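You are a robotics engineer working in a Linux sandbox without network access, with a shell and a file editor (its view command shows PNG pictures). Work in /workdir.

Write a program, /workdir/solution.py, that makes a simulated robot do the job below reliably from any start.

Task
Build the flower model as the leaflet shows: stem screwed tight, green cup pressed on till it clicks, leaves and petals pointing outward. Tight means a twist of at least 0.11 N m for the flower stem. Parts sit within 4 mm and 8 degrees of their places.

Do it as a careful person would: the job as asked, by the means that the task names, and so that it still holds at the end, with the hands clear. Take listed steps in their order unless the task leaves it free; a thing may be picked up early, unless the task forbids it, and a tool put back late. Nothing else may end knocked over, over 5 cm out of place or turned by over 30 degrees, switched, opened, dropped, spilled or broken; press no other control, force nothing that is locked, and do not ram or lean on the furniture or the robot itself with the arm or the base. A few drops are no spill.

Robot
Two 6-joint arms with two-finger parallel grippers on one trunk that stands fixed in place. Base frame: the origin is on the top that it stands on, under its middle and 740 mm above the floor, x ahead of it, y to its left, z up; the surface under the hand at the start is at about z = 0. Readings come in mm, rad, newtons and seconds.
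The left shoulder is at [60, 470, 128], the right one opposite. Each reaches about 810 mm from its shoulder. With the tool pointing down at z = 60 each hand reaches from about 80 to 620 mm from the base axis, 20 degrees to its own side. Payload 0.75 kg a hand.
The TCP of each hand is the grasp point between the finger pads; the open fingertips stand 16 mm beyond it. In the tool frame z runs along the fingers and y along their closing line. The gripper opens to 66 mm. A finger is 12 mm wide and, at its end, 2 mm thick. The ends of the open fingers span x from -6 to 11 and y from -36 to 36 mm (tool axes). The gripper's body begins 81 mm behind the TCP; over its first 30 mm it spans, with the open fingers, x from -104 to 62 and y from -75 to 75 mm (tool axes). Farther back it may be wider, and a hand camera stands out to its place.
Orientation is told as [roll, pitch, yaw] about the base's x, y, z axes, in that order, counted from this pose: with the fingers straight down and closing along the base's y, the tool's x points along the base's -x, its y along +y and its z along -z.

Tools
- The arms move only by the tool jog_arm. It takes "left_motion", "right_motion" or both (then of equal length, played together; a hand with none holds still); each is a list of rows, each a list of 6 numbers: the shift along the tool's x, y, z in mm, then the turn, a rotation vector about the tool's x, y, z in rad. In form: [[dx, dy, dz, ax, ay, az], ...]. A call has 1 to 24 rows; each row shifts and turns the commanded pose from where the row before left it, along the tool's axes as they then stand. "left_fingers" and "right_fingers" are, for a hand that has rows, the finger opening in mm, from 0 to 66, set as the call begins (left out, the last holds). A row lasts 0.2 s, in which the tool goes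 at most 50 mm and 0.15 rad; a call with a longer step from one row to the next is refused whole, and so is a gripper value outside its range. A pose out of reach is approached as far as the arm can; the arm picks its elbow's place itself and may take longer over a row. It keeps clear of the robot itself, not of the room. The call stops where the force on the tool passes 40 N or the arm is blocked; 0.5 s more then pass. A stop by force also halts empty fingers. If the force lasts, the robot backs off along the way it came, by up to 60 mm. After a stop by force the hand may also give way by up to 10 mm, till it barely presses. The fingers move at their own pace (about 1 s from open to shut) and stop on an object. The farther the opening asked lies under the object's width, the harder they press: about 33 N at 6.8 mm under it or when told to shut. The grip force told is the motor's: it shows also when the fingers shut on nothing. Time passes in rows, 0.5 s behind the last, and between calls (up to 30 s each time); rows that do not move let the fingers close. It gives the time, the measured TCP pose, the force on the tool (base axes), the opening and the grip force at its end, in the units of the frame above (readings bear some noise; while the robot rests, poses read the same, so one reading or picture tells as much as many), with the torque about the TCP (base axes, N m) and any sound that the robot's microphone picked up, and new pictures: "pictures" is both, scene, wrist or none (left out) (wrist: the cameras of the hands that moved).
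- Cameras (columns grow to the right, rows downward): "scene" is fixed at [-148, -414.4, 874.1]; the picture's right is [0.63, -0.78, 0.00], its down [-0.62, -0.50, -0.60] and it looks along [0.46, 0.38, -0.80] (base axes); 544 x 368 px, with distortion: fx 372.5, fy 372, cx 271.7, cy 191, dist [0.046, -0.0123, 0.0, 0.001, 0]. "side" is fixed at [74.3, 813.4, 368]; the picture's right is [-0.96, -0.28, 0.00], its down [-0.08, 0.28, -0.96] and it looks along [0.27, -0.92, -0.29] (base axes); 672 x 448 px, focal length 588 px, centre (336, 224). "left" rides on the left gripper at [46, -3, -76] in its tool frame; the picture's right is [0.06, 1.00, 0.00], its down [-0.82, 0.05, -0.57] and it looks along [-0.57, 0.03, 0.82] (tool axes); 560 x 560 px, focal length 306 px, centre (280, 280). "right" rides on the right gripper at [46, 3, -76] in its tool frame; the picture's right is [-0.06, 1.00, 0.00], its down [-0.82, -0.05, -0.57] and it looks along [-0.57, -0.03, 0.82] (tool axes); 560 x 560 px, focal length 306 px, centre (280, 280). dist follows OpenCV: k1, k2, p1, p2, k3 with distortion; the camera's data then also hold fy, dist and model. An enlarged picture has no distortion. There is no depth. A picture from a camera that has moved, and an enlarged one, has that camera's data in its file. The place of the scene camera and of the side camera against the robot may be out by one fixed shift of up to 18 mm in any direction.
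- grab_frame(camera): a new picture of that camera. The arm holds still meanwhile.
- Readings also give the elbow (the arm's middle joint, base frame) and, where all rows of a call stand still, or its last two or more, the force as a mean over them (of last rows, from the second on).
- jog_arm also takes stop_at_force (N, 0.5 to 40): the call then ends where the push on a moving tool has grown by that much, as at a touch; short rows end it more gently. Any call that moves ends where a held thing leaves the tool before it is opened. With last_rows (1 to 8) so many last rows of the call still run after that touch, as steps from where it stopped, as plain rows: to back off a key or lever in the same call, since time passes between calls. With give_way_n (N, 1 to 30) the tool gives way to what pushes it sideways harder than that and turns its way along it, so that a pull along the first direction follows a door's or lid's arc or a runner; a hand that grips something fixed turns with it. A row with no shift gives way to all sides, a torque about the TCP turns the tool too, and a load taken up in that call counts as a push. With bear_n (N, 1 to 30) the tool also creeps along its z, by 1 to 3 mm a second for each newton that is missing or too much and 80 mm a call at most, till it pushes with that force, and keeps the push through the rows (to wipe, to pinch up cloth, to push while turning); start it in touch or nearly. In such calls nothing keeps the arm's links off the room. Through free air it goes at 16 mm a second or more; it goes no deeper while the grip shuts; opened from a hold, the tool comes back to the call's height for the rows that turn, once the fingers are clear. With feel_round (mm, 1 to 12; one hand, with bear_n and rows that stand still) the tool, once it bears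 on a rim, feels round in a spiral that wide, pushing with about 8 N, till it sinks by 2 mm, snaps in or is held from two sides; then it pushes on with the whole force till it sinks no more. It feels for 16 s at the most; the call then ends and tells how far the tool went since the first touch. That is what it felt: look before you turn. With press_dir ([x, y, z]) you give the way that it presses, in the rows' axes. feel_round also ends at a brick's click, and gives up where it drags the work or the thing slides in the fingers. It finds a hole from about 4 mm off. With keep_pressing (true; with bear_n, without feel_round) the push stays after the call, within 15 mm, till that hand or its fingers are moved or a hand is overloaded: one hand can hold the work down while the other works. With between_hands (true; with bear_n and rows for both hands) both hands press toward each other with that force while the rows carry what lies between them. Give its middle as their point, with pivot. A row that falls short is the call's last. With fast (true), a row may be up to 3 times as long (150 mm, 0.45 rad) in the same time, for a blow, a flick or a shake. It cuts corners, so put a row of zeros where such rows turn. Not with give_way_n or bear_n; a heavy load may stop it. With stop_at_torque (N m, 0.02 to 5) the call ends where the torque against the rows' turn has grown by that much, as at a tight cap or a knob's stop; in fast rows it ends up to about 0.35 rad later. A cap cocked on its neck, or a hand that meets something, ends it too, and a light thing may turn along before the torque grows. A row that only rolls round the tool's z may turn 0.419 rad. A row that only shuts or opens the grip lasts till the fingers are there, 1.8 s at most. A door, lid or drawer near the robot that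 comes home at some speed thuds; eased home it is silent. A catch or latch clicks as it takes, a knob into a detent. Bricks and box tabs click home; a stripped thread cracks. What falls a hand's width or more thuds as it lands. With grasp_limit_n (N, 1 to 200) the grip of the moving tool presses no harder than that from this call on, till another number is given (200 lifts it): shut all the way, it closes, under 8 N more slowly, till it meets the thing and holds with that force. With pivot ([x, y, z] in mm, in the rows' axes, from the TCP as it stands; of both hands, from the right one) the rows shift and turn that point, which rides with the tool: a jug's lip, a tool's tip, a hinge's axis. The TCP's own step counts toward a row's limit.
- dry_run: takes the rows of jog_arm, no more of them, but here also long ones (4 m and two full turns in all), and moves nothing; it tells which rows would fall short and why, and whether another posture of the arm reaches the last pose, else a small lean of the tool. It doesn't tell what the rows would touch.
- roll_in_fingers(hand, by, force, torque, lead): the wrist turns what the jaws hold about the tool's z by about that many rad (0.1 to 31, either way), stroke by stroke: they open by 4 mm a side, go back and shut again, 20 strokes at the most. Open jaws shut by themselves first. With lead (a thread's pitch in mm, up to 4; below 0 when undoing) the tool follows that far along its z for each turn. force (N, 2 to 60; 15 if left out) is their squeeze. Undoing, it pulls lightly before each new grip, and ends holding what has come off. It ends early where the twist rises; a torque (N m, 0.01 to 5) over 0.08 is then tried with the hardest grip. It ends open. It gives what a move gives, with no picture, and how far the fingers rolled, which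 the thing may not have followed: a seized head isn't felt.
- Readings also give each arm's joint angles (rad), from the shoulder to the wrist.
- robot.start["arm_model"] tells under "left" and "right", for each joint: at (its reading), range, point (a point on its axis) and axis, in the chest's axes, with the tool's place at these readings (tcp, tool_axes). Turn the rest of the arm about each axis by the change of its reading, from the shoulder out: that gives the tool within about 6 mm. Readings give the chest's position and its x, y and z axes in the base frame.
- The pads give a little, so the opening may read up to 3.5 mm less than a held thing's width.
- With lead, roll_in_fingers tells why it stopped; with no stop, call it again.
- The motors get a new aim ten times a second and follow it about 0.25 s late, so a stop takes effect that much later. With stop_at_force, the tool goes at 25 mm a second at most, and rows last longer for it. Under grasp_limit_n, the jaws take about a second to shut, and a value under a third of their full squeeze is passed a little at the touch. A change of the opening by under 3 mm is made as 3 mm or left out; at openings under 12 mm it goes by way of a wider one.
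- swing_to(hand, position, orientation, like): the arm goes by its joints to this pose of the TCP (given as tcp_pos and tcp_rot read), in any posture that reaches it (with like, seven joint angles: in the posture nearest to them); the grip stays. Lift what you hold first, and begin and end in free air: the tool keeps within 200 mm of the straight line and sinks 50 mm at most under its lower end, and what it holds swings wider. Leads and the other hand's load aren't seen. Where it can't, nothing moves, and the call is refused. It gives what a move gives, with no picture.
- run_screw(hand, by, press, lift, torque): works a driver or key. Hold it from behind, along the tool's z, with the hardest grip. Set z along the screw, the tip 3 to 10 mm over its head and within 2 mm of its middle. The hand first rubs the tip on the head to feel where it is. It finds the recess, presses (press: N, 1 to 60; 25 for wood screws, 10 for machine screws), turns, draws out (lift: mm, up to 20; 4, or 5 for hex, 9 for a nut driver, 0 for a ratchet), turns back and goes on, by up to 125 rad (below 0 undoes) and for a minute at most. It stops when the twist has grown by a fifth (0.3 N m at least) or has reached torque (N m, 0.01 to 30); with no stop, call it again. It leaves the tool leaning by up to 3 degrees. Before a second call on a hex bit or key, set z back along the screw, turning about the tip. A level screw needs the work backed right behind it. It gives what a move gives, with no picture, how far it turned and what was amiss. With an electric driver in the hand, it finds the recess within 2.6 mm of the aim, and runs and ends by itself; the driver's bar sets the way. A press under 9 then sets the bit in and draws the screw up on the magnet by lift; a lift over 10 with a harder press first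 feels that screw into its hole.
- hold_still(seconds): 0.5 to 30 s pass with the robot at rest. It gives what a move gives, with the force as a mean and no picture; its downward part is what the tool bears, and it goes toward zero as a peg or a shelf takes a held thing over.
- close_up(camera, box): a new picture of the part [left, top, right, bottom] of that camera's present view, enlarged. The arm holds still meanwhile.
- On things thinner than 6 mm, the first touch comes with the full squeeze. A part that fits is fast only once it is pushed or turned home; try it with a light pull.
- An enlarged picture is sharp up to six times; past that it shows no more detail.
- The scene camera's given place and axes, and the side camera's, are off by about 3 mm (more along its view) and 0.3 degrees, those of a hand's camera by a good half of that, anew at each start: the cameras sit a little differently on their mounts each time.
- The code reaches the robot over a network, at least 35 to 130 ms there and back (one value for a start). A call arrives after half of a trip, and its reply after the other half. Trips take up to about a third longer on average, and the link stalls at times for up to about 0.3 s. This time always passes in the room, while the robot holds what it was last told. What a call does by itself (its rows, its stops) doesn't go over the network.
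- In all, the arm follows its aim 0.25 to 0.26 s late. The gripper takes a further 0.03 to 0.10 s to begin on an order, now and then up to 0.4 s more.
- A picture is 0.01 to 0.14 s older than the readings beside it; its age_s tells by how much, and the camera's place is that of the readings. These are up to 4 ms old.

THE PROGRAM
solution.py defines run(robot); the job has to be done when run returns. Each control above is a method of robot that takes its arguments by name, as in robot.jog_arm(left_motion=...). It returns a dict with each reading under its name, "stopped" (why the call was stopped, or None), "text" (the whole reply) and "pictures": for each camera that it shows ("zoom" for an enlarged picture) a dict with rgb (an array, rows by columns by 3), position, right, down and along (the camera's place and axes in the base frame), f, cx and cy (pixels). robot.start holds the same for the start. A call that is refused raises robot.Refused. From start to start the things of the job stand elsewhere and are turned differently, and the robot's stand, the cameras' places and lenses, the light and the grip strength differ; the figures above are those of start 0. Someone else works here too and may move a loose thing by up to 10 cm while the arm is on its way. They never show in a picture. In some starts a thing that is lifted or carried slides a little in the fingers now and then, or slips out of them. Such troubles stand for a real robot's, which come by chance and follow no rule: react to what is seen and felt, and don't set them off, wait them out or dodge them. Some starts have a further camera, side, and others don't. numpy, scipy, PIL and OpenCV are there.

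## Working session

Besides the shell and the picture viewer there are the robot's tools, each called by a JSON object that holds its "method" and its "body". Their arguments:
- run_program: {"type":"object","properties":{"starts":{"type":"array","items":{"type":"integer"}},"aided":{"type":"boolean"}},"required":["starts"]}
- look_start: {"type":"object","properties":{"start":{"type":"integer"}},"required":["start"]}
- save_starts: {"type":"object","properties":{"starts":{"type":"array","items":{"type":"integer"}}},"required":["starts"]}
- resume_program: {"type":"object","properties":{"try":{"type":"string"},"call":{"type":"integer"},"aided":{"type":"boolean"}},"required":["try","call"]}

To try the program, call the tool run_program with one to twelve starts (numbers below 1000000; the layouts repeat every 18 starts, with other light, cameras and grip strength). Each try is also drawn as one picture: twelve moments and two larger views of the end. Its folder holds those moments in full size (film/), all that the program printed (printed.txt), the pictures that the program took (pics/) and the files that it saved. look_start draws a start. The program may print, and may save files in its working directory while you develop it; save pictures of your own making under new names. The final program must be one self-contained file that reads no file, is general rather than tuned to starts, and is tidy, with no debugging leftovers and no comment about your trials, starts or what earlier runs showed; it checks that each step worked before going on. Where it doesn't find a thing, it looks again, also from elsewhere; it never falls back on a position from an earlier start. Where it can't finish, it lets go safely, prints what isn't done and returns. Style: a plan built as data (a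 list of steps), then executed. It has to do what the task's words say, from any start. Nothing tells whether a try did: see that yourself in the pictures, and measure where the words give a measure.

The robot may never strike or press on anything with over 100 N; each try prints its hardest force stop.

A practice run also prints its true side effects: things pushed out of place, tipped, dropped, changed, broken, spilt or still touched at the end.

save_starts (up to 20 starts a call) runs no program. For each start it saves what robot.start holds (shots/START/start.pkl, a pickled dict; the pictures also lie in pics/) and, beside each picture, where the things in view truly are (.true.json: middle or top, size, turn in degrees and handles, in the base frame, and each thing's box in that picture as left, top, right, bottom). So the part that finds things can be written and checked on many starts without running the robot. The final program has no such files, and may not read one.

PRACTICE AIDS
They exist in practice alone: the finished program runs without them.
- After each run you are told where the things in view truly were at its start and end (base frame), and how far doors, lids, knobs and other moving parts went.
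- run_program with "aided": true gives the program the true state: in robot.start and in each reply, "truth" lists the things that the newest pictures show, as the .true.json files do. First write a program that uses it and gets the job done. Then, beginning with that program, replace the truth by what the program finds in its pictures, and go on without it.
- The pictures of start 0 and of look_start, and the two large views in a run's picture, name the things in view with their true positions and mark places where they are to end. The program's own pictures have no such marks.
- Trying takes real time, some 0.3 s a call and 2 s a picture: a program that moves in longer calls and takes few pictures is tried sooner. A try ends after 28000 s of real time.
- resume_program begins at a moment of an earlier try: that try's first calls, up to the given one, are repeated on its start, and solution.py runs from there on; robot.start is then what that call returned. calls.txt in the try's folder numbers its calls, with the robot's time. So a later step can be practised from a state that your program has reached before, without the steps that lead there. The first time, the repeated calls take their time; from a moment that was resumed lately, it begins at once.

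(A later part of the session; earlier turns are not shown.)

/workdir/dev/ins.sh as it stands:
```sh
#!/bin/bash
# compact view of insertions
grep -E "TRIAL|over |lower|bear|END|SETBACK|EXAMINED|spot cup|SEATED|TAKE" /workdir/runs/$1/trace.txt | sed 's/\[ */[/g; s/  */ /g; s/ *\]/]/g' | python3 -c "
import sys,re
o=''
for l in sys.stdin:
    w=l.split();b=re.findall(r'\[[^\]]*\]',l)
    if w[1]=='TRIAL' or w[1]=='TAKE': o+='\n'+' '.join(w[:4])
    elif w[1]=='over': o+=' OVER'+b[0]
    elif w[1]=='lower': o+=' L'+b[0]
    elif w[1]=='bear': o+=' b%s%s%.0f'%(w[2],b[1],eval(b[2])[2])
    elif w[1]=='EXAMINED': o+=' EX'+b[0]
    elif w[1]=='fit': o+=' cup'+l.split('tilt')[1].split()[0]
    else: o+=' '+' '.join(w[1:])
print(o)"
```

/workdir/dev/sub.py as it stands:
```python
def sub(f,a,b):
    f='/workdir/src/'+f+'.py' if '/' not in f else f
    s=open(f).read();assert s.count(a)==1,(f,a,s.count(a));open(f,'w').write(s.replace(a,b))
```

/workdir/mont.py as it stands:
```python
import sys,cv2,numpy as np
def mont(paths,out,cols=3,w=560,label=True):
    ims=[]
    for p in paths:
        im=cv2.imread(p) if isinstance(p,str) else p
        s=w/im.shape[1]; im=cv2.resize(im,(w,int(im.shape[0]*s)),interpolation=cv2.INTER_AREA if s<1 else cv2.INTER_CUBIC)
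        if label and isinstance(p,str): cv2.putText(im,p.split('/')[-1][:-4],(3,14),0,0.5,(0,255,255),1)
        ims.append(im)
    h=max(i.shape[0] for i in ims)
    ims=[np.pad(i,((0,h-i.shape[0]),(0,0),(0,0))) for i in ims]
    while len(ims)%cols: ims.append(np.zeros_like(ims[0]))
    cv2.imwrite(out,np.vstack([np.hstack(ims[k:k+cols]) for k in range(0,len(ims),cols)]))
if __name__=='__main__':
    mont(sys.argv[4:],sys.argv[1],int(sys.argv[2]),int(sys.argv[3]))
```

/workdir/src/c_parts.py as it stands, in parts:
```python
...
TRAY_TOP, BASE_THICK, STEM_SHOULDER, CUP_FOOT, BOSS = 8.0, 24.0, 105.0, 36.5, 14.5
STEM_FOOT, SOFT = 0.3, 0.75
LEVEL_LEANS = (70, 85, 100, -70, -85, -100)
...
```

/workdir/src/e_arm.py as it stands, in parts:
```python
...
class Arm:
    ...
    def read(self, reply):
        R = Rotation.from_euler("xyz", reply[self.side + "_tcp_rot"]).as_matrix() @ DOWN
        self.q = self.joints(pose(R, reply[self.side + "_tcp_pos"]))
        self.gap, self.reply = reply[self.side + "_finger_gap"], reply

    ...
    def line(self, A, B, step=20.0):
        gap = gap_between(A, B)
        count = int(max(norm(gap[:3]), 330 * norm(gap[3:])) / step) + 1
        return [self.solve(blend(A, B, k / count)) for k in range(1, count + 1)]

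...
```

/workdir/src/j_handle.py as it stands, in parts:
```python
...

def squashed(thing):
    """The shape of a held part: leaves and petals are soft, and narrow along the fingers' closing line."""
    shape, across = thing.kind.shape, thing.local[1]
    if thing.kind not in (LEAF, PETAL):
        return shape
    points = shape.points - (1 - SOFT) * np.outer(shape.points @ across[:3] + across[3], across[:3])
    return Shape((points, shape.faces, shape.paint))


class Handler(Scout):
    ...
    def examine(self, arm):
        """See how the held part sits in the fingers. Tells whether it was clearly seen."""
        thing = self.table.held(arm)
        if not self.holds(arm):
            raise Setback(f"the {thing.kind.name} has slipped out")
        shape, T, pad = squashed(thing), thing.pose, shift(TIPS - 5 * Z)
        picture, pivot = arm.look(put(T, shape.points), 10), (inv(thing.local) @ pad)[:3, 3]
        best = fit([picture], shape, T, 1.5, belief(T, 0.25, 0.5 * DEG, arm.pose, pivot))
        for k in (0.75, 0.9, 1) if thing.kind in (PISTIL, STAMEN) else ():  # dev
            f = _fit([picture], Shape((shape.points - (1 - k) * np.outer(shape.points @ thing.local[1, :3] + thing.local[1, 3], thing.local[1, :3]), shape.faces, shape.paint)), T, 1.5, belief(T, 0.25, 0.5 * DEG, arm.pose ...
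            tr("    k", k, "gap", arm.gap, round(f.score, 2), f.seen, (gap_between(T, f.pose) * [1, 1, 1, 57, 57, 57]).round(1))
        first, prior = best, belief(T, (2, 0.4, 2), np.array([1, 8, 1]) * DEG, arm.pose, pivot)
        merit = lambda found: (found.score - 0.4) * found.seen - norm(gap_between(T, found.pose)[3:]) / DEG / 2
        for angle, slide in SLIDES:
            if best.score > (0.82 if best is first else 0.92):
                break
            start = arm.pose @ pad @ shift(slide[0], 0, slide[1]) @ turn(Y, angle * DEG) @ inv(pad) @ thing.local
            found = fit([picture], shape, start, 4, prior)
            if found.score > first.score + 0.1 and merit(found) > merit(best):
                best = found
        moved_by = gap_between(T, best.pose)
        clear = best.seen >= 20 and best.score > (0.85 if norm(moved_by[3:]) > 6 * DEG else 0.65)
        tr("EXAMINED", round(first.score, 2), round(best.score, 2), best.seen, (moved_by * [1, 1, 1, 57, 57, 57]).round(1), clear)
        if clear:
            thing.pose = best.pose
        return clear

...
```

```bash
cd /workdir; grep -h leant runs/064*/calls.log | cut -c1-250; grep -h "stopped" runs/064_start24/calls.log | grep -v "None" | cut -c1-330 | head -5; echo; grep -nE "TAKE|SETBACK|SEATED|height|STATE" runs/064_start31/trace.txt | sed 's/  */ /g' | cut -d: -f2- | cut -c1-120 | sed -n '22,70p'
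```

```text
355 t=523.9 jog_arm {'left_motion': 1} pos [225.9, 1.1, 201.6] F [0.4, -1.0, 2.6] M [0.09, -0.03, -0.03] gap 13.0 0.2 | heard: snap | stops so far: 1, the hardest at 40 N | stopped in row 1 (left hand): the force on the tool passed its limit at 40 N (the readings are from after the stop); the commanded pose is now the measured o

410 height True -0.2
414 SEATED petal [ 0.9 0.5 0. 0.1 2.9 -0.2]
414 STATE put in petal 1
424 TAKE petal left cost 0.5 lean 17 off [ 0.3 0.5 -0. -0.1 -0. -0.1] gap 12.6
440 height True -0.2
444 SEATED petal [ 0.6 0.3 0.3 0.2 4. -0. ]
444 STATE put in petal 2
454 TAKE petal left cost 0.7 lean 2 off [-1.6 0.3 -0.7 -0. -0.3 -0.1] gap 16.2
475 height True 0.4
479 SEATED petal [ 1.5 0.4 -0.7 -0.3 4.1 0.3]
479 STATE put in petal 3
492 TAKE petal left cost 1.3 lean 16 off [-1.4 -1.4 -0.9 0.1 -0.1 -0.1] gap 12.2
509 height True -1.4
513 SEATED petal [ 0.9 0.4 0.3 -0.3 4.9 0.1]
513 STATE put in petal 4
523 TAKE petal left cost 1.9 lean 2 off [-0. 0. 0.1 0.4 0.1 0.1] gap 12.2
541 height True 0.9
545 SEATED petal [ 0.8 -0.2 1. 0.4 3.8 0. ]
545 STATE put in petal 5
555 TAKE pistil right cost 1.7 lean 30 off [-0.1 0.4 21.6] gap 24.1
574 height True -0.2
578 SEATED pistil [-0.5 -0.6 -0.1 -0.6 0.7 -0.3]
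578 STATE put in the pistil
590 TAKE stamen right cost 2.7 lean 27 off [20.8 -0.3 50.3] gap 11.9
614 height True 8.4
630 height True 9.5
646 height True 9.7
660 height True 9.7
664 SETBACK the stamen does not find its hole
664 STATE setback
664 SETBACK there is no place to lay the stamen
664 STATE setback
664 SETBACK there is no place to lay the stamen
664 STATE setback
684 SETBACK there is no place to lay the stamen
684 STATE setback
684 SETBACK there is no place to lay the stamen
684 STATE setback
684 SETBACK there is no place to lay the stamen
684 STATE setback
703 SETBACK there is no place to lay the stamen
703 STATE setback
703 SETBACK there is no place to lay the stamen
703 STATE setback
706 SETBACK there is no place to lay the stamen
706 STATE setback
707 SETBACK there is no place to lay the stamen
707 STATE setback
708 SETBACK there is no place to lay the stamen
```

```bash
cd /workdir && for s in 26 29 34; do echo == $s; bash dev/ins.sh 064_start$s | grep -a "find its hole" | sed 's/ b[0-9]*\[[^]]*\]-*[0-9]*\( b[0-9]*\[[^]]*\]-*[0-9]*\)*\( b[0-9]*\[[^]]*\]-*[0-9]*\)/ ..\2/g' | cut -c1-1500; done
```

```text
== 26
549 TAKE petal left EX[6.9 0.2 4.5 0. -5.4 0.4] cup1.1 EX[0.1 -0. 0.1 -0.2 -0. 0.] OVER[-0. 0.6 17.9] L[2.7 -1.3 14.5] .. b3[-1. -1.5 0.]7 EX[0.1 -0. 0.1 -0.1 0.1 -0.] cup3.7 OVER[0.5 0.3 18.4] L[0.9 0.1 17.7] .. b3[-1. -1.4 0.5]5 EX[0.1 0. 0.1 -0.1 0. -0.] cup3.8 OVER[-0.1 -0.7 18.] L[0.2 -0.4 18.] .. b3[2.1 1.3 -0.8]11 EX[0. -0. -0.1 -0. 0.1 0.] cup4.5 OVER[-0.8 0.4 18.2] L[-0.5 -0.1 17.8] .. b3[0.8 3.2 -0.1]1 EX[-0.1 -0. 0.1 -0. 0.2 0.] cup4.4 SETBACK the petal does not find its hole cup4.5 EX[-0. 0. 0.1 -0.1 0.1 -0.] OVER[0.1 0.2 18.] L[0.2 -0.1 17.9] .. b3[-0.9 -1.8 0.9]5 EX[0. -0. 0. -0. 0.1 0.] cup4.1 OVER[-0.2 0.2 18.2] L[-0.2 0.3 18.2] .. b3[-0.9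 0.3 -0.2]-4 EX[0. -0. 0. -0. 0. -0.] cup4.3 OVER[0.4 -0.2 18.1] L[0.6 0.2 18.5] .. b3[-1.9 -1. -0.3]7 EX[0. 0. -0. 0. 0.1 -0.] cup4.2 OVER[1.5 0.2 18.1] L[1.5 -0.1 18.1] .. b3[1.1 -0.4 -0.1]7 EX[-0. -0. 0. 0. 0.1 0.] cup4.3 SETBACK the petal does not find its hole EX[-0. 0. 0.1 -0. 0.1 -0.]
== 29
481 TAKE petal left EX[5.4 0.2 3.2 -0.2 -6. 0.4] cup0.2 EX[0.2 0. 0.1 -0.2 -0.1 0.] OVER[-0.1 0.5 18.5] L[-0.4 0.2 15.9] .. b3[-0.4 -0.7 -1.7]5 EX[0.1 -0. 0.1 -0.1 0. -0.] cup3.7 OVER[-0.8 0.8 17.5] L[-1.1 -0. 17.3] .. b3[-0.9 -1.2 0.1]2 EX[0.1 -0. 0.1 -0.1 0.1 -0.] cup3.9 OVER[0.8 -1.4 16.9] L[0.1 -2.3 17.] .. b3[6.6 3.9 -0.3]8 EX[0.1 0. 0.1 -0. 0.1 -0.] cup3.8 OVER[0. -0.8 17.2] L[-0.3 -1.3 17.] .. b3[1.3 0.4 -1.]4 EX[0.1 0. 0.1 0.1 0.1 -0.] cup4.9 SETBACK the petal does not find its hole cup5.1 EX[0.1 -0. 0. -0. 0. -0.] OVER[0.9 -0. 17.3] L[0.4 -1.3 17.1] .. b3[-1.5 -1.3 0.4]4 EX[0. -0. 0.1 0. 0. -0.] cup5.0 OVER[0.1 -1.2 17.] L[-0.3 -1.8 16.9] .. b3[-1.7 1.6 -0.]3 EX[0. 0. 0.1 0. 0. -0.] cup5.1 OVER[-1.2 0.2 17.9] L[-1.5 -0.1 17.] .. b3[2.8 1.4 -0.1]5 EX[0. 0. 0. 0. 0.1 -0.] cup5.1 OVER[-0.2 -0.1 17.8] L[-0.6 -1. 16.9] .. b3[-4.1 1.2 0.3]6 EX[-0. 0. 0. 0. 0.2 0.] cup4.9 SETBACK the petal does not find its hole EX[0. 0. -0. 0.1 -0. -0.]
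== 34
519 TAKE petal left EX[5.8 0. 2.8 -0.7 -12.8 0.6] cup0.4 EX[-0.1 -0.1 0.1 -0.2 0.2 0.3] OVER[-0.5 0.6 17.2] L[-0.3 0.5 15.6] .. b3[0.2 -0.6 -0.7]2 EX[0. -0.1 0. -0.2 0.1 0.2] cup1.8 OVER[1.3 -1. 16.2] L[0. -1.2 15.9] .. b3[-0.1 -1.2 -0.5]6 EX[-0. -0.1 0.1 -0.1 0.2 0.1] cup3.2 OVER[-0.9 -0.2 17.4] L[-1. -0.5 16.2] .. b3[1.7 1.3 -0.6]5 EX[-0.1 -0.1 0.2 -0. 0.3 0.1] cup4.5 OVER[-0.3 -0.8 17.1] L[-0.8 -0.9 17.] .. b3[-1.8 -1.4 0.5]4 EX[-0. -0.1 0.1 -0. 0.4 0.] cup4.2 SETBACK the petal does not find its hole cup4.2 EX[0. -0.1 0.1 -0. 0.1 0.] OVER[0.2 0.7 17.] L[-0.1 0.1 16.8] .. b3[-0.1 0.2 -0.1]11 EX[0. -0.1 0.1 -0. 0.1 0.1] cup4.4 OVER[-0.3 0.4 17.4] L[-0.6 -0.1 17.1] .. b3[0.8 -2.2 -0.2]12 EX[-0. -0.1 0.1 -0. 0.1 0.1] cup4.0 OVER[-0.6 -0.9 17.4] L[-0.5 -0.9 17.1] .. b3[1.6 1.2 -0.3]10 EX[0. -0.1 0. -0. 0.1 0.] cup4.0 OVER[-0.1 0.5 18.1] L[-0.2 -0.6 17.] .. b3[2.6 0.8 0.]1 EX[0. -0. 0. -0. 0.2 0.] cup3.8 SETBACK the petal does not find its hole EX[0.3 -0.1 -0.1 -0. -0.2 0.1]
```

```bash
cd /workdir && for p in "26 549" "29 481" "34 519"; do set -- $p; echo == $1; awk -v a=$(( $2 - 12 )) -v b=$(( $2 + 12 )) '$1>=a && $1<=b' runs/064_start$1/trace.txt | grep -v bear | sed 's/  */ /g' | cut -c1-170; done; ls runs/064_start34/o05[12]*
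```

```text
== 26
537 fit spot petal 0.99 250 [289.7 -5. 175.1] tilt 4.9 d [0.7 0.6 1.3] [-0.3 5.3 -0.1]
537 SEATED petal [ 0.7 0.6 1.3 -0.3 5.3 -0.1]
537 STATE put in petal 3
541 fit spot petal 0.99 249 [374.1 220.2 23. ] tilt 2.7 d [ 0. 0.8 -0.3] [-0.2 0.2 -0.3]
544 fit spot petal 1.00 270 [374.1 220. 22.4] tilt 2.4 d [ 0.2 -0.1 -0.5] [ 0. -0.3 0.2]
549 TAKE petal left cost 2.4 lean 22 off [-0.6 0.9 0.6 -0. -0. 0.3] gap 12.4
551 fit examine held 0.22 218 [373. 218.1 41.2] tilt 2.7 d [ 0.2 -0. -0.2] [ 0. 0.1 -0. ]
551 fit examine held 0.95 207 [373.1 211.2 45.6] tilt 2.9 d [6.9 0.2 4.5] [ 0. -5.5 0.4]
551 EXAMINED 0.22 0.95 207 [ 6.9 0.2 4.5 0. -5.4 0.4] True
551 view 2.03 [0. 0. 0.]
555 fit spot cup 0.98 56 [338.5 12.5 173.2] tilt 1.1 d [-0. -0.4 -0.1] [-0.5 -0.8 0.2]
557 fit examine held 0.89 204 [367.1 54.5 201. ] tilt 0.8 d [ 0.1 -0. 0.1] [-0.2 -0. 0. ]
557 EXAMINED 0.89 0.89 204 [ 0.1 -0. 0.1 -0.2 -0. 0. ] True
561 over 1.2 [-0. 0.6 17.9]
== 29
470 fit spot petal 0.95 273 [206.7 23. 173.9] tilt 3.7 d [ 0.5 -0.3 0.6] [ 0.8 3.8 -0. ]
470 SEATED petal [ 0.5 -0.3 0.6 0.8 3.8 -0. ]
470 STATE put in petal 4
474 fit spot petal 0.99 251 [271.5 206. 23.3] tilt 2.9 d [ 5.5 -0. 6.2] [-0.1 0.1 -0.5]
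477 fit spot petal 0.99 258 [271.3 205.9 22.9] tilt 2.6 d [ 0.1 -0.1 -0.4] [-0. -0.3 0.1]
481 TAKE petal left cost 5.9 lean 23 off [-0.8 0. 1.5 -0. -0.1 -0.1] gap 12.2
483 fit examine held 0.23 220 [270.6 205.1 42. ] tilt 2.3 d [ 0.1 0. -0.1] [0. 0. 0.1]
483 fit examine held 0.92 183 [270.8 199.4 45.4] tilt 3.8 d [5.6 0.2 3.5] [-0.1 -6. 0.4]
483 fit examine held 0.92 183 [270.9 199.4 45.3] tilt 3.8 d [4.1 0.3 2.2] [-0.1 6. 0.4]
483 fit examine held 0.92 189 [270.8 199.6 45.1] tilt 3.8 d [11.1 0.2 4.3] [-0.2 -6. 0.4]
483 EXAMINED 0.23 0.92 189 [ 5.4 0.2 3.2 -0.2 -6. 0.4] True
483 view 2.08 [ 2. 50. 0.]
486 fit spot cup 0.98 68 [255.2 6.3 173. ] tilt 0.2 d [ 0.2 0.7 -0.1] [ 0.1 -0.4 0.1]
488 fit examine held 0.89 184 [256.2 59.8 197.5] tilt 0.4 d [0.2 0. 0.1] [-0.2 -0.1 0. ]
488 EXAMINED 0.89 0.89 184 [ 0.2 0. 0.1 -0.2 -0.1 0. ] True
492 over 1.2 [-0.1 0.5 18.5]
493 lower [-0.4 0.2 15.9] [-0.2, 1.5, 9.8] 16.7
== 34
507 fit spot petal 0.87 231 [201.4 50.4 173.8] tilt 3.0 d [ 0.3 -0.1 0.7] [-0.3 3.4 -0.1]
507 SEATED petal [ 0.3 -0.1 0.7 -0.3 3.4 -0.1]
507 STATE put in petal 4
511 fit spot petal 0.99 248 [294.2 257.2 23.5] tilt 3.1 d [ 0.1 -1.5 2.3] [-0.3 0.5 -0. ]
514 fit spot petal 0.99 235 [294.3 257.5 22.8] tilt 3.0 d [-0.2 0.1 -0.7] [ 0.4 -0.1 0.1]
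519 TAKE petal left cost 1.6 lean 3 off [ 1.8 -0.8 0.1 0.4 0.1 0.2] gap 14.1
521 fit examine held 0.10 216 [294.4 259.3 41. ] tilt 3.3 d [ 0. 0. -0.] [-0. -0. 0.1]
521 fit examine held 0.85 192 [294.2 253.3 43.7] tilt 9.6 d [ 5.9 -0.1 3. ] [ -0.6 -12.8 0.9]
521 fit examine held 0.85 193 [294.2 253.2 43.7] tilt 9.6 d [ 4.4 -0.1 2.3] [-0.6 -0.9 0.9]
521 fit examine held 0.85 196 [294.4 253.3 43.5] tilt 9.7 d [3.7 0. 4.5] [-0.6 12.1 0.7]
521 EXAMINED 0.1 0.85 196 [ 5.8 0. 2.8 -0.7 -12.8 0.6] True
521 view 1.15 [0. 0. 0.]
524 fit spot cup 1.00 77 [252.9 47.8 172.7] tilt 0.4 d [ 0. -0.3 -0.1] [ 0.2 -0.3 -0.1]
526 fit examine held 0.81 203 [239.8 97.3 197.4] tilt 0.3 d [-0.1 -0.1 0.1] [-0.2 0.2 0.3]
526 fit examine held 0.84 221 [240. 97.6 198.6] tilt 0.6 d [ 0.2 -0.3 1.2] [-0.6 0.9 0.4]
526 fit examine held 0.84 221 [240. 97.6 198.6] tilt 0.6 d [ 1.5 -0.3 1.9] [ -0.8 -11.1 0.2]
526 EXAMINED 0.81 0.81 203 [-0.1 -0.1 0.1 -0.2 0.2 0.3] True
530 over 1.2 [-0.5 0.6 17.2]
531 lower [-0.3 0.5 15.6] [-1.8, 2.7, 7.0] 17.0
runs/064_start34/o0511_petal.jpg
runs/064_start34/o0514_petal.jpg
runs/064_start34/o0521_held.jpg
runs/064_start34/o0524_cup.jpg
runs/064_start34/o0526_held.jpg
```

```bash
cd /workdir && rm -f v/*; python3 mont.py v/a.png 3 520 runs/064_start26/o0551_held.jpg runs/064_start29/o0483_held.jpg runs/064_start34/o0521_held.jpg runs/064_start26/o0557_held.jpg runs/064_start29/o0488_held.jpg runs/064_start34/o0526_held.jpg; for p in "26 545" "29 478" "34 515"; do set -- $p; awk -v a=$2 -v b=$(( $2 + 7 )) '$1>=a && $1<=b' runs/064_start$1/calls.log | cut -c1-230; done
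```

```text
545 t=799.0 jog_arm {'left_motion': 1} pos [373.1, 213.3, 63.0] F [7.5, -7.3, -0.7] M [0.09, -0.01, -0.07] gap 32.4 0.1 | 
546 t=800.4 jog_arm {'left_motion': 4} pos [372.6, 220.3, 43.7] F [0.4, -1.4, 2.4] M [0.14, 0.19, 0.08] gap 32.4 0.0 | 
547 t=801.2 jog_arm {'left_motion': 1} pos [371.5, 222.1, 45.2] F [7.6, -6.7, -2.6] M [-0.11, -0.19, -0.06] gap 32.4 0.1 | 
548 t=802.0 jog_arm {'left_motion': 1} pos [370.6, 221.2, 45.0] F [-4.4, 4.5, 0.9] M [0.17, 0.02, -0.03] gap 32.4 0.1 | 
549 t=803.1 jog_arm {'left_motion': 1, 'grasp_limit_n': 200, 'left_fingers': 0.0} pos [370.8, 221.0, 44.9] F [-6.8, 8.2, 0.5] M [-0.28, -0.11, -0.06] gap 12.4 33.1 | 
550 t=804.5 jog_arm {'left_motion': 4} pos [370.3, 219.4, 63.9] F [0.7, 0.2, -5.6] M [-0.09, -0.19, -0.08] gap 16.8 33.4 | 
551 t=None close_up {'camera': 'left', 'box': [0, 0, 560, 560]} 
552 t=810.7 jog_arm {'left_motion': 24} pos [368.2, 177.9, 214.1] F [-7.6, 6.8, -3.2] M [0.19, 0.07, 0.03] gap 16.8 32.7 | 
478 t=656.3 jog_arm {'left_motion': 4} pos [275.4, 196.9, 44.1] F [0.0, -0.9, 3.1] M [0.12, 0.12, 0.06] gap 32.7 0.1 | 
479 t=657.1 jog_arm {'left_motion': 1} pos [276.4, 194.8, 44.1] F [-3.0, 5.2, 0.0] M [-0.03, -0.06, -0.06] gap 32.7 0.1 | 
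480 t=657.9 jog_arm {'left_motion': 1} pos [275.1, 197.4, 43.0] F [3.7, -7.6, -2.0] M [0.12, 0.13, 0.06] gap 32.7 0.1 | 
481 t=658.9 jog_arm {'left_motion': 1, 'grasp_limit_n': 200, 'left_fingers': 0.0} pos [275.0, 197.6, 43.1] F [5.0, -5.8, 0.8] M [0.01, 0.11, 0.02] gap 12.2 32.8 | 
482 t=660.3 jog_arm {'left_motion': 4} pos [274.5, 196.9, 62.3] F [-0.6, -0.5, -5.5] M [-0.13, -0.13, -0.06] gap 16.7 33.1 | 
483 t=None close_up {'camera': 'left', 'box': [0, 0, 560, 560]} 
484 t=666.9 jog_arm {'left_motion': 24} pos [266.0, 126.4, 146.1] F [1.9, -3.6, -1.9] M [0.19, 0.07, -0.02] gap 16.7 32.5 | 
485 t=670.3 jog_arm {'left_motion': 14} pos [262.4, 95.7, 217.7] F [1.2, -2.4, -2.4] M [0.19, 0.03, -0.05] gap 16.7 33.0 | 
515 t=674.4 jog_arm {'left_motion': 1} pos [298.5, 251.0, 62.6] F [5.5, -4.8, -0.7] M [0.07, 0.16, 0.01] gap 32.6 0.0 | 
516 t=675.8 jog_arm {'left_motion': 4} pos [298.5, 253.3, 44.0] F [0.8, -1.2, 2.7] M [0.11, 0.17, 0.05] gap 32.6 0.0 | 
517 t=676.5 jog_arm {'left_motion': 1} pos [296.2, 252.5, 43.3] F [-4.4, 3.4, -1.0] M [-0.11, -0.19, -0.01] gap 32.6 0.0 | 
518 t=677.2 jog_arm {'left_motion': 1} pos [298.5, 251.1, 44.3] F [2.1, -2.2, -2.6] M [0.1, 0.14, 0.08] gap 32.6 0.0 | 
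519 t=678.2 jog_arm {'left_motion': 1, 'grasp_limit_n': 200, 'left_fingers': 0.0} pos [299.0, 252.1, 45.1] F [3.0, -4.0, -0.3] M [0.05, 0.12, 0.04] gap 14.1 33.2 | 
520 t=679.6 jog_arm {'left_motion': 4} pos [297.5, 252.7, 62.6] F [-0.1, 0.2, -5.1] M [-0.14, -0.08, 0.03] gap 17.0 33.2 | 
521 t=None close_up {'camera': 'left', 'box': [78, 0, 560, 482]} 
522 t=685.9 jog_arm {'left_motion': 24} pos [282.9, 184.5, 224.2] F [-5.6, 5.0, -3.3] M [0.14, 0.06, 0.0] gap 17.0 33.1 | 
```

View /workdir/v/a.png

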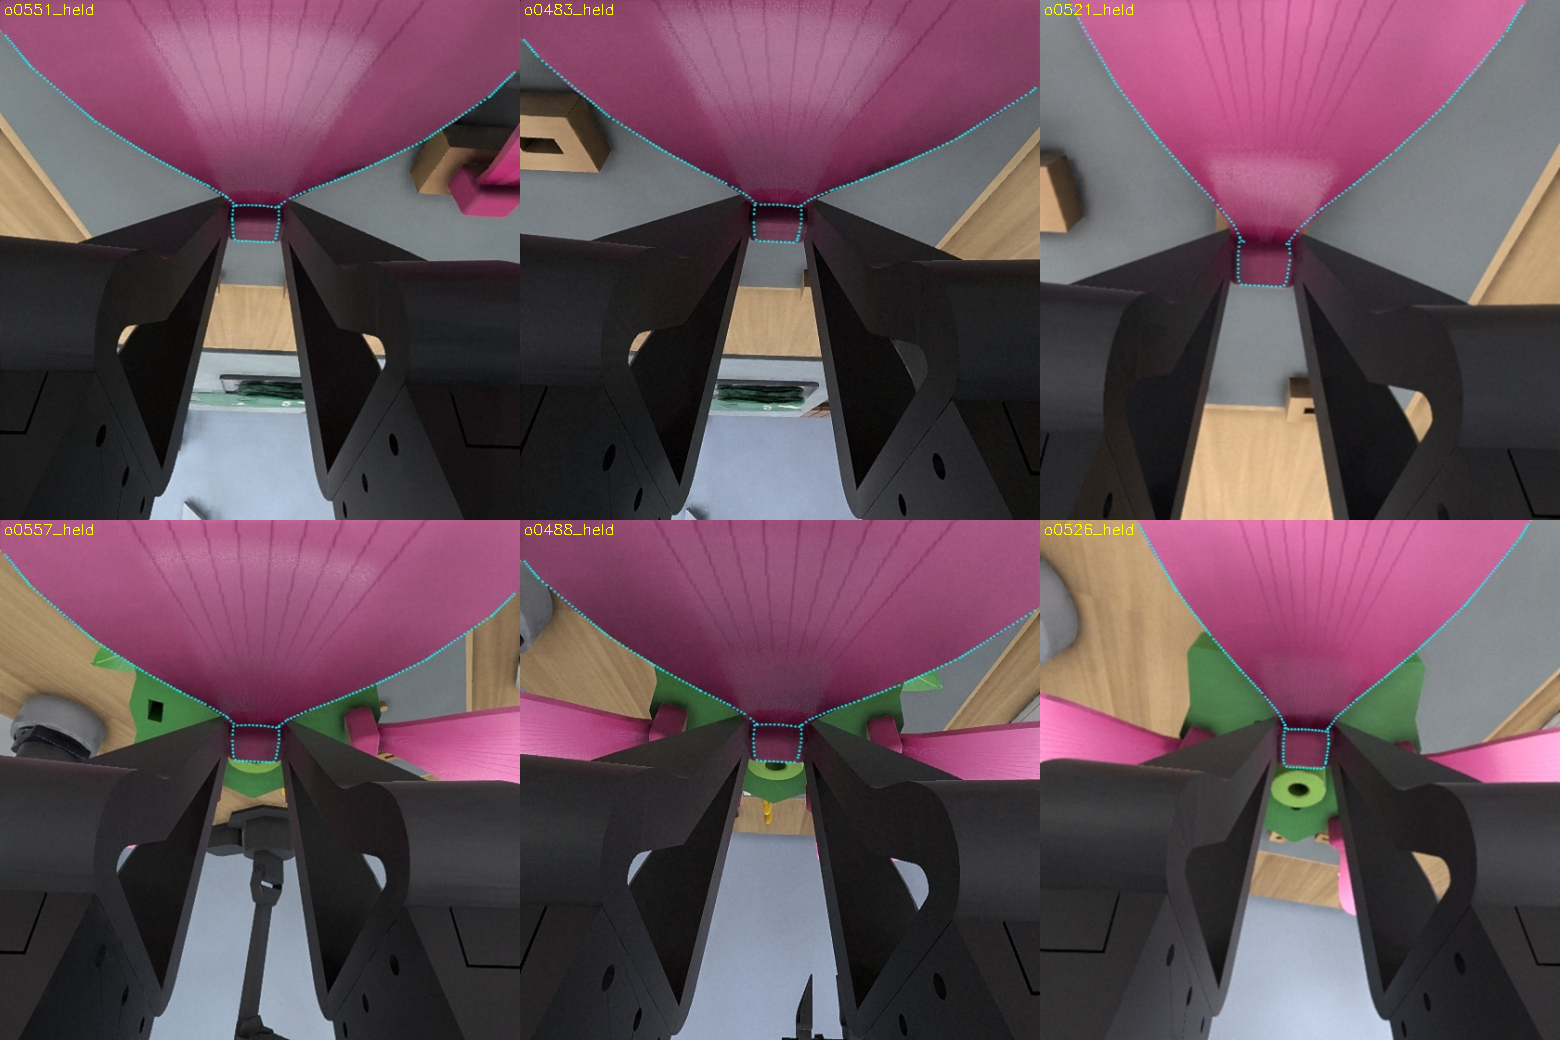

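```bash
cd /workdir && cat > dev/m_gap.py <<'E'
import glob,re,collections
rows=[]
for d in sorted(glob.glob('/workdir/runs/0[4-9]*')):
    try: T=open(d+'/trace.txt').readlines();C=open(d+'/calls.log').readlines()
    except: continue
    gap={}
    for l in C:
        m=re.match(r'(\d+) .* gap ([\d.]+) ',l)
        if m: gap[int(m[1])]=float(m[2])
    kind=None;first=False
    for l in T:
        w=l.split()
        if len(w)<2: continue
        if w[1]=='TAKE': kind=w[2];first=True;g0=w[-1]
        if w[1]=='EXAMINED' and kind:
            n=int(w[0]);g=gap.get(n-1)
            if first: rows.append((kind,g,g0,w[2],w[3],re.sub(' +',' ',re.findall(r'\[.*\]',l)[0]),d.split('/')[-1],n))
            first=False
for k in('petal','leaf','pistil','stamen','stem','cup'):
    r=[x for x in rows if x[0]==k and x[1]]
    print(k,len(r),sorted(collections.Counter(round(x[1]) for x in r).items()))
    for x in r:
        if (k in('petal','leaf') and not 11.5<x[1]<13) or float(x[3])<0.6: print('  ',*x[1:])
E
python3 dev/m_gap.py
```

```text
petal 107 [(12, 79), (13, 10), (14, 8), (15, 1), (16, 1), (17, 6), (18, 2)]
   12.7 12.7 0.56 0.94 [ 0.7 -0. 0.4 0.4 -1. 0.9] 049_start0 462
   12.4 13.0 0.16 0.99 [ 1.1 0. 3. -0. -1.1 0.3] 049_start0 525
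   12.4 12.4 0.07 0.92 [ 2.3 -0.2 1.1 -0.6 -0.2 -1.3] 049_start0 563
   12.5 12.6 0.03 0.91 [2.3 0.2 1.6 0.6 0.1 0.7] 049_start3 570
   16.7 12.3 0.14 0.41 [ 0.1 -0.5 1.3 0.4 -0.5 0.1] 058_start1 452
   13.8 13.8 0.86 0.86 [ 0.2 0.1 0.2 -0.1 -0.2 -0.5] 058_start7 604
   13.9 13.9 0.84 0.84 [-0.7 -0.1 -0.1 -0.4 -0.9 -0.1] 060_start10 445
   12.5 12.5 0.04 0.86 [ 2.6 -0.2 2.6 -0.9 0.3 -1. ] 060_start10 467
   16.1 16.2 0.18 0.9 [ 3.2 0.1 0.4 -0.3 -0.3 -0.6] 061_start17 510
   17.8 17.5 0.31 0.42 [-0.3 -0. 4.2 -2.2 3.9 0.1] 062_start20 427
   13.0 13.1 0.8 0.8 [-0.3 0.1 -0.1 0.3 -0.2 0.4] 062_start20 463
   17.2 16.7 0.27 0.39 [-0.2 0.4 3.1 -0.2 1.8 -0. ] 062_start20 526
   14.3 14.4 0.84 0.84 [-0.7 0.1 0.3 0.1 -0.1 0.1] 062_start22 425
   13.4 13.6 0.96 0.96 [-1. -0. 0.6 -0. -0.4 0. ] 062_start22 487
   17.9 17.9 0.18 0.39 [-1.8 0. 4.4 -1.5 3.3 0.1] 062_start27 394
   15.0 15.0 0.81 0.93 [-1.5 -0.3 0.4 -1.5 -0.1 -0.4] 062_start27 465
   14.2 14.2 0.52 0.81 [-1.9 0.1 -0.1 0.3 -0.3 0.3] 064_start24 462
   14.0 14.4 0.83 0.83 [-0.1 0. 0. -0.1 -0.6 -0.4] 064_start26 484
   14.4 14.4 0.84 0.84 [ 0.3 -0.4 0.1 0.1 -0.4 1.1] 064_start26 515
   16.8 12.4 0.22 0.95 [ 6.9 0.2 4.5 0. -5.4 0.4] 064_start26 551
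   16.7 12.2 0.23 0.92 [ 5.4 0.2 3.2 -0.2 -6. 0.4] 064_start29 483
   17.3 16.2 0.27 0.43 [ 0.2 -0.6 4.3 -0.8 3.2 0.3] 064_start31 456
   14.0 14.0 0.8 0.8 [-0.6 0. 0.1 -0.1 -0.4 0.1] 064_start32 474
   12.5 12.5 0.03 0.85 [ 1.9 0. 1.1 -0.4 -0.6 -0.3] 064_start32 531
   13.5 13.5 0.16 0.88 [ 2.5 -0.2 1.5 -0.4 1.1 0.4] 064_start33 504
   12.3 12.3 0.59 0.98 [ 1.8 0.1 1.3 0.2 0.4 -0.3] 064_start33 540
   12.5 12.5 0.45 0.88 [ 0.4 0.1 -0.5 0.3 -2.5 0.3] 064_start34 481
   17.0 14.1 0.1 0.85 [ 5.8 0. 2.8 -0.7 -12.8 0.6] 064_start34 521
leaf 50 [(12, 25), (13, 12), (14, 4), (17, 1), (18, 8)]
   14.3 12.7 0.45 0.45 [ 0. -0.1 0.1 -0.1 -0.3 0.1] 049_start0 230
   13.7 13.7 0.8 0.9 [-1.5 -0. 0.6 0.5 0.5 0.7] 058_start1 222
   17.6 17.2 0.15 0.25 [ 0.2 -0.1 -3.7 0.1 -19.1 0.2] 058_start1 279
   17.2 17.8 0.11 0.3 [ 2. -0.3 1.2 0. -6.4 0.4] 058_start17 292
   17.7 18.0 0.08 0.23 [ 3.6 -0. 1.4 -0. -6.5 0.2] 058_start7 256
   12.6 17.7 0.07 1.0 [ 2.2 -0.1 -8.1 -0.2 3.6 0.1] 058_start7 392
   18.2 18.2 0.08 0.31 [ 2.6 -0.4 2.6 -0. -4. 0.5] 060_start10 226
   17.5 17.5 0.08 0.31 [ 3.3 -0.4 2.6 -0.1 -5.3 0.7] 060_start10 283
   13.6 13.6 0.77 0.9 [-1.9 -0.1 0.9 -0.1 0.8 0.4] 062_start20 250
   13.5 13.6 0.97 0.97 [-0.5 -0.1 0.3 -0.1 -0.5 0. ] 062_start20 273
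   17.6 17.8 0.1 0.31 [ 3.5 -0.2 2.1 -0.1 -7.5 0.4] 062_start22 268
   13.0 13.0 0.74 0.89 [-1.5 0.2 -0.6 0.7 -1. 0.8] 064_start24 224
   13.0 13.0 0.98 0.98 [-0.1 0.1 -0.3 0.4 0.2 -0.2] 064_start24 246
   17.6 18.0 0.09 0.28 [ 2.4 -0.4 1.4 -0.1 -3.5 0.6] 064_start26 286
   17.5 17.5 0.07 0.26 [ 3.5 -0.2 1.6 -0.1 -7.7 0.4] 064_start29 273
   18.4 18.7 0.09 0.29 [ 3. -0.4 1.4 0. -6. 0.4] 064_start31 294
pistil 20 [(24, 19), (25, 1)]
   24.8 24.8 0.2 0.41 [ 0.1 0.7 -0.2 10.2 -4.1 0.1] 064_start32 616
stamen 91 [(12, 91)]
   12.0 12.0 0.5 0.5 [-0.1 -0.6 0.1 -0.9 -0.1 0. ] 058_start1 715
   11.9 11.9 0.57 0.84 [-0.6 -1.1 -2. 1.2 3.9 -0.1] 060_start10 616
   11.8 11.8 0.59 0.88 [ 1.3 0.6 1.6 0.4 -1.5 0. ] 061_start17 593
   11.8 11.8 0.31 0.88 [-0.5 4.2 -1.3 1. 3.4 -0. ] 061_start17 628
   11.8 11.8 0.44 0.83 [-2.8 0.4 -1.9 0.5 2.9 -0. ] 062_start22 661
   11.9 11.9 0.53 0.73 [ 0.9 -0.6 -2.5 -1. -1. 0.1] 062_start22 724
   12.0 12.0 0.5 0.83 [-2. -0.8 -1.1 -1.9 0.9 -0. ] 062_start27 623
   12.0 12.0 0.51 0.86 [-1.3 -1.4 -0.9 0.4 1. -0.1] 064_start33 605
stem 18 [(17, 18)]
cup 18 [(25, 2), (26, 3), (27, 13)]
   25.4 25.5 0.33 0.84 [ 0.8 -1.7 -0.1 -0.7 -0.5 3.4] 062_start27 333
   26.6 26.6 0.4 0.97 [-1.9 -1.5 -0.7 -0.9 0.2 -0.2] 064_start31 338
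```

```bash
cd /workdir && cat > /tmp/e.py <<'E'
exec(open('dev/sub.py').read())
sub('j_handle','''def squashed(thing):
    """The shape of a held part: leaves and petals are soft, and narrow along the fingers' closing line."""
    shape, across = thing.kind.shape, thing.local[1]
    if thing.kind not in (LEAF, PETAL):
        return shape
    points = shape.points - (1 - SOFT) * np.outer(shape.points @ across[:3] + across[3], across[:3])
''','''def squashed(thing, gap):
    """The shape of a held part: leaves and petals are soft, and narrow as far as the fingers have closed."""
    shape, across = thing.kind.shape, thing.local[1]
    if thing.kind not in (LEAF, PETAL):
        return shape
    share = np.clip((gap + 1.1) / max(thing.width, BLOCK_WIDTH), SOFT, 1)
    points = shape.points - (1 - share) * np.outer(shape.points @ across[:3] + across[3], across[:3])
''')
sub('j_handle','squashed(thing), thing.pose','squashed(thing, arm.gap), thing.pose')
s=open('src/j_handle.py').read()
i=s.index('        for k in (0.75, 0.9, 1) if');j=s.index('        first, prior = best')
open('src/j_handle.py','w').write(s[:i]+s[j:])
sub('c_parts','STEM_FOOT, SOFT = 0.3, 0.75','STEM_FOOT, BLOCK_WIDTH, SOFT = 0.3, 18.0, 0.75')
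E
python3 /tmp/e.py; ls runs/064_start31/state*; awk '$1>=550 && $1<=668' runs/064_start31/trace.txt | grep -v bear | sed 's/  */ /g' | cut -c1-150 | head -60
```

```text
runs/064_start31/state0077.pkl
runs/064_start31/state0106.pkl
runs/064_start31/state0226.pkl
runs/064_start31/state0280.pkl
runs/064_start31/state0326.pkl
runs/064_start31/state0363.pkl
runs/064_start31/state0384.pkl
runs/064_start31/state0414.pkl
runs/064_start31/state0444.pkl
runs/064_start31/state0479.pkl
runs/064_start31/state0513.pkl
runs/064_start31/state0545.pkl
runs/064_start31/state0578.pkl
runs/064_start31/state0664.pkl
runs/064_start31/state0684.pkl
runs/064_start31/state0703.pkl
runs/064_start31/state0706.pkl
runs/064_start31/state0707.pkl
runs/064_start31/state0708.pkl
runs/064_start31/state0728.pkl
runs/064_start31/state0729.pkl
runs/064_start31/state0730.pkl
runs/064_start31/state0750.pkl
runs/064_start31/state0751.pkl
552 fit spot pistil 1.00 152 [195.4 -64.4 20.8] tilt 0.1 d [-0. 0. -0.1] [-0. 0.2 -0.4]
555 TAKE pistil right cost 1.7 lean 30 off [-0.1 0.4 21.6] gap 24.1
557 fit examine pistil 0.88 143 [195.4 -65.1 37.4] tilt 0.8 d [ 0.2 -0.1 0.1] [-0.8 -0.2 0. ]
557 k 0.75 gap 24.1 0.49 153 [ 0.1 -0. 0. 0.6 0.1 -0. ]
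557 k 0.9 gap 24.1 0.54 150 [ 0.1 -0.1 0. -0. -0.1 0. ]
557 k 1 gap 24.1 0.88 143 [ 0.2 -0.1 0.1 -0.8 -0.2 0. ]
557 EXAMINED 0.88 0.88 143 [ 0.2 -0.1 0.1 -0.8 -0.2 0. ] True
557 view 1.02 [0. 0. 0.]
560 fit spot cup 0.99 95 [267.7 67.9 173. ] tilt 0.6 d [ 0.3 0.6 -0.4] [ 0.4 -0.1 0.2]
562 fit examine pistil 0.92 142 [267. 67.8 212.6] tilt 0.7 d [ 0.1 -0.1 0. ] [-0.1 -0.1 -0. ]
562 k 0.75 gap 24.1 0.38 151 [-0. -0.1 0. 0. 0.2 0. ]
562 k 0.9 gap 24.1 0.67 151 [-0. -0. 0.1 -0.7 -0.2 0. ]
562 k 1 gap 24.1 0.92 142 [ 0.1 -0.1 0. -0.1 -0.1 -0. ]
562 EXAMINED 0.92 0.92 142 [ 0.1 -0.1 0. -0.1 -0.1 -0. ] True
566 over 1.2 [ 0.4 0. 15.7]
567 lower [ 0.7 -0.7 12.7] [2.8, 13.5, 4.8] 24.1
574 height True -0.2
578 fit spot pistil 1.00 153 [267.4 67. 187.5] tilt 0.3 d [-0.5 -0.6 -0.1] [-0.6 0.7 -0.3]
578 SEATED pistil [-0.5 -0.6 -0.1 -0.6 0.7 -0.3]
578 STATE put in the pistil
582 fit spot stamen 0.92 181 [ 250.2 -115.9 23.8] tilt 1.8 d [ 0.7 -3.8 -1.8] [-2.1 -0.2 1.6]
585 fit spot stamen 0.92 170 [ 249.7 -116.7 23.3] tilt 2.6 d [-0.5 -0.8 -0.5] [-0.8 0.1 1. ]
590 TAKE stamen right cost 2.7 lean 27 off [20.8 -0.3 50.3] gap 11.9
592 fit examine stamen 0.62 180 [ 251.6 -114.7 43.7] tilt 1.6 d [0.1 0.5 0.1] [ 0.5 -0. -0. ]
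592 k 0.75 gap 11.9 0.48 232 [-0.5 0. -0. 0.1 0.5 0.1]
592 k 0.9 gap 11.9 0.62 197 [ 0.1 0.7 0.3 0.7 -0.2 0. ]
592 k 1 gap 11.9 0.62 180 [ 0.1 0.5 0.1 0.5 -0. -0. ]
592 fit examine stamen 0.85 175 [ 251.7 -114.1 43.4] tilt 1.3 d [ 0.1 1.1 -0.2] [ 3.4 -0.2 0. ]
592 fit examine stamen 0.85 174 [ 251.7 -114.1 43.4] tilt 1.3 d [0.1 4. 4.9] [ 3.4 -0.2 0. ]
592 EXAMINED 0.62 0.82 183 [ 0.3 5.9 -5.8 1. 0.1 -0.3] True
592 view 0.59 [0. 0. 0.]
595 fit spot cup 0.98 128 [267.6 67.6 173.4] tilt 0.6 d [-0.3 -0.1 0.3] [-0.5 0. -0.3]
597 fit examine stamen 0.21 182 [279.4 98. 200.5] tilt 0.8 d [0. 0. 0.1] [ 0. -0.1 0. ]
597 k 0.75 gap 11.9 0.21 222 [-0.3 -0.4 -0.3 -0.2 0. 0.1]
597 k 0.9 gap 11.9 0.18 189 [-0.2 -0.2 -0.1 -0.1 0.1 0.1]
597 k 1 gap 11.9 0.21 182 [ 0. 0. 0.1 0. -0.1 0. ]
597 fit examine stamen 0.27 187 [277.8 93.8 203.2] tilt 3.2 d [-0.2 -4.4 2.8] [-3.7 -0.1 0.2]
597 fit examine stamen 0.28 183 [278.8 96.1 203.6] tilt 1.1 d [ 0. -11.6 2.6] [-11.9 -0.3 0.2]
597 fit examine stamen 0.41 138 [288.4 124.4 211.7] tilt 35.1 d [-0.2 -4.3 -1.3] [-5.5 0.3 -0.1]
597 EXAMINED 0.21 0.41 138 [-0.2 28.1 11. 34.3 0.3 0.1] False
600 fit examine stamen 0.81 182 [239.6 -4.1 245.2] tilt 1.2 d [-0.1 -0. 0.1] [-0. 0. 0.]
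600 k 0.75 gap 11.9 0.4 222 [-0.4 -0.3 -0.3 -0.1 0.2 0.1]
600 k 0.9 gap 11.9 0.54 188 [ 0.5 0.1 -0. 0.1 -0.2 -0.2]
600 k 1 gap 11.9 0.81 182 [-0.1 -0. 0.1 -0. 0. 0. ]
600 fit examine stamen 0.87 179 [238.5 -6.7 248.7] tilt 1.5 d [-0.2 -2.8 3.7] [ 0.3 -0.1 0.2]
600 EXAMINED 0.81 0.81 182 [-0.1 -0. 0.1 -0. 0. 0. ] True
605 over 1.2 [ 0.4 0.4 17.3]
606 lower [ 2.1 -0.3 11.9] [6.9, 18.8, 5.5] 11.9
614 height True 8.4
617 fit examine stamen 0.00 182 [276.4 95.8 198.7] tilt 0.6 d [0. 0. 0.] [ 0. -0. -0.]
617 k 0.75 gap 11.9 0.0 226 [-0. 0. 0. 0. 0. 0.]
617 k 0.9 gap 11.9 0.0 188 [-0. 0. 0. 0. 0. 0.]
617 k 1 gap 11.9 0.0 182 [ 0. 0. 0. 0. -0. -0.]
617 fit examine stamen 0.14 184 [275. 96.6 200.5] tilt 1.1 d [-1.6 0.3 1.8] [-0.5 1.4 0.3]
617 EXAMINED 0.0 0.14 184 [-1.6 0.3 1.8 -0.5 1.4 0.3] False
618 fit spot cup 0.94 97 [268.7 69.2 173.5] tilt 3.1 d [1.9 0.7 0.2] [-1.4 3.2 -0.1]
621 over 1.2 [ 1.3 -0.3 17.6]
622 lower [ 0.1 -0.2 12.7] [7.4, 19.5, 7.7] 11.9
630 height True 9.5
633 fit examine stamen 0.01 181 [278.2 98.8 197.9] tilt 3.5 d [-0. 0. 0.] [0. 0. 0.]
```

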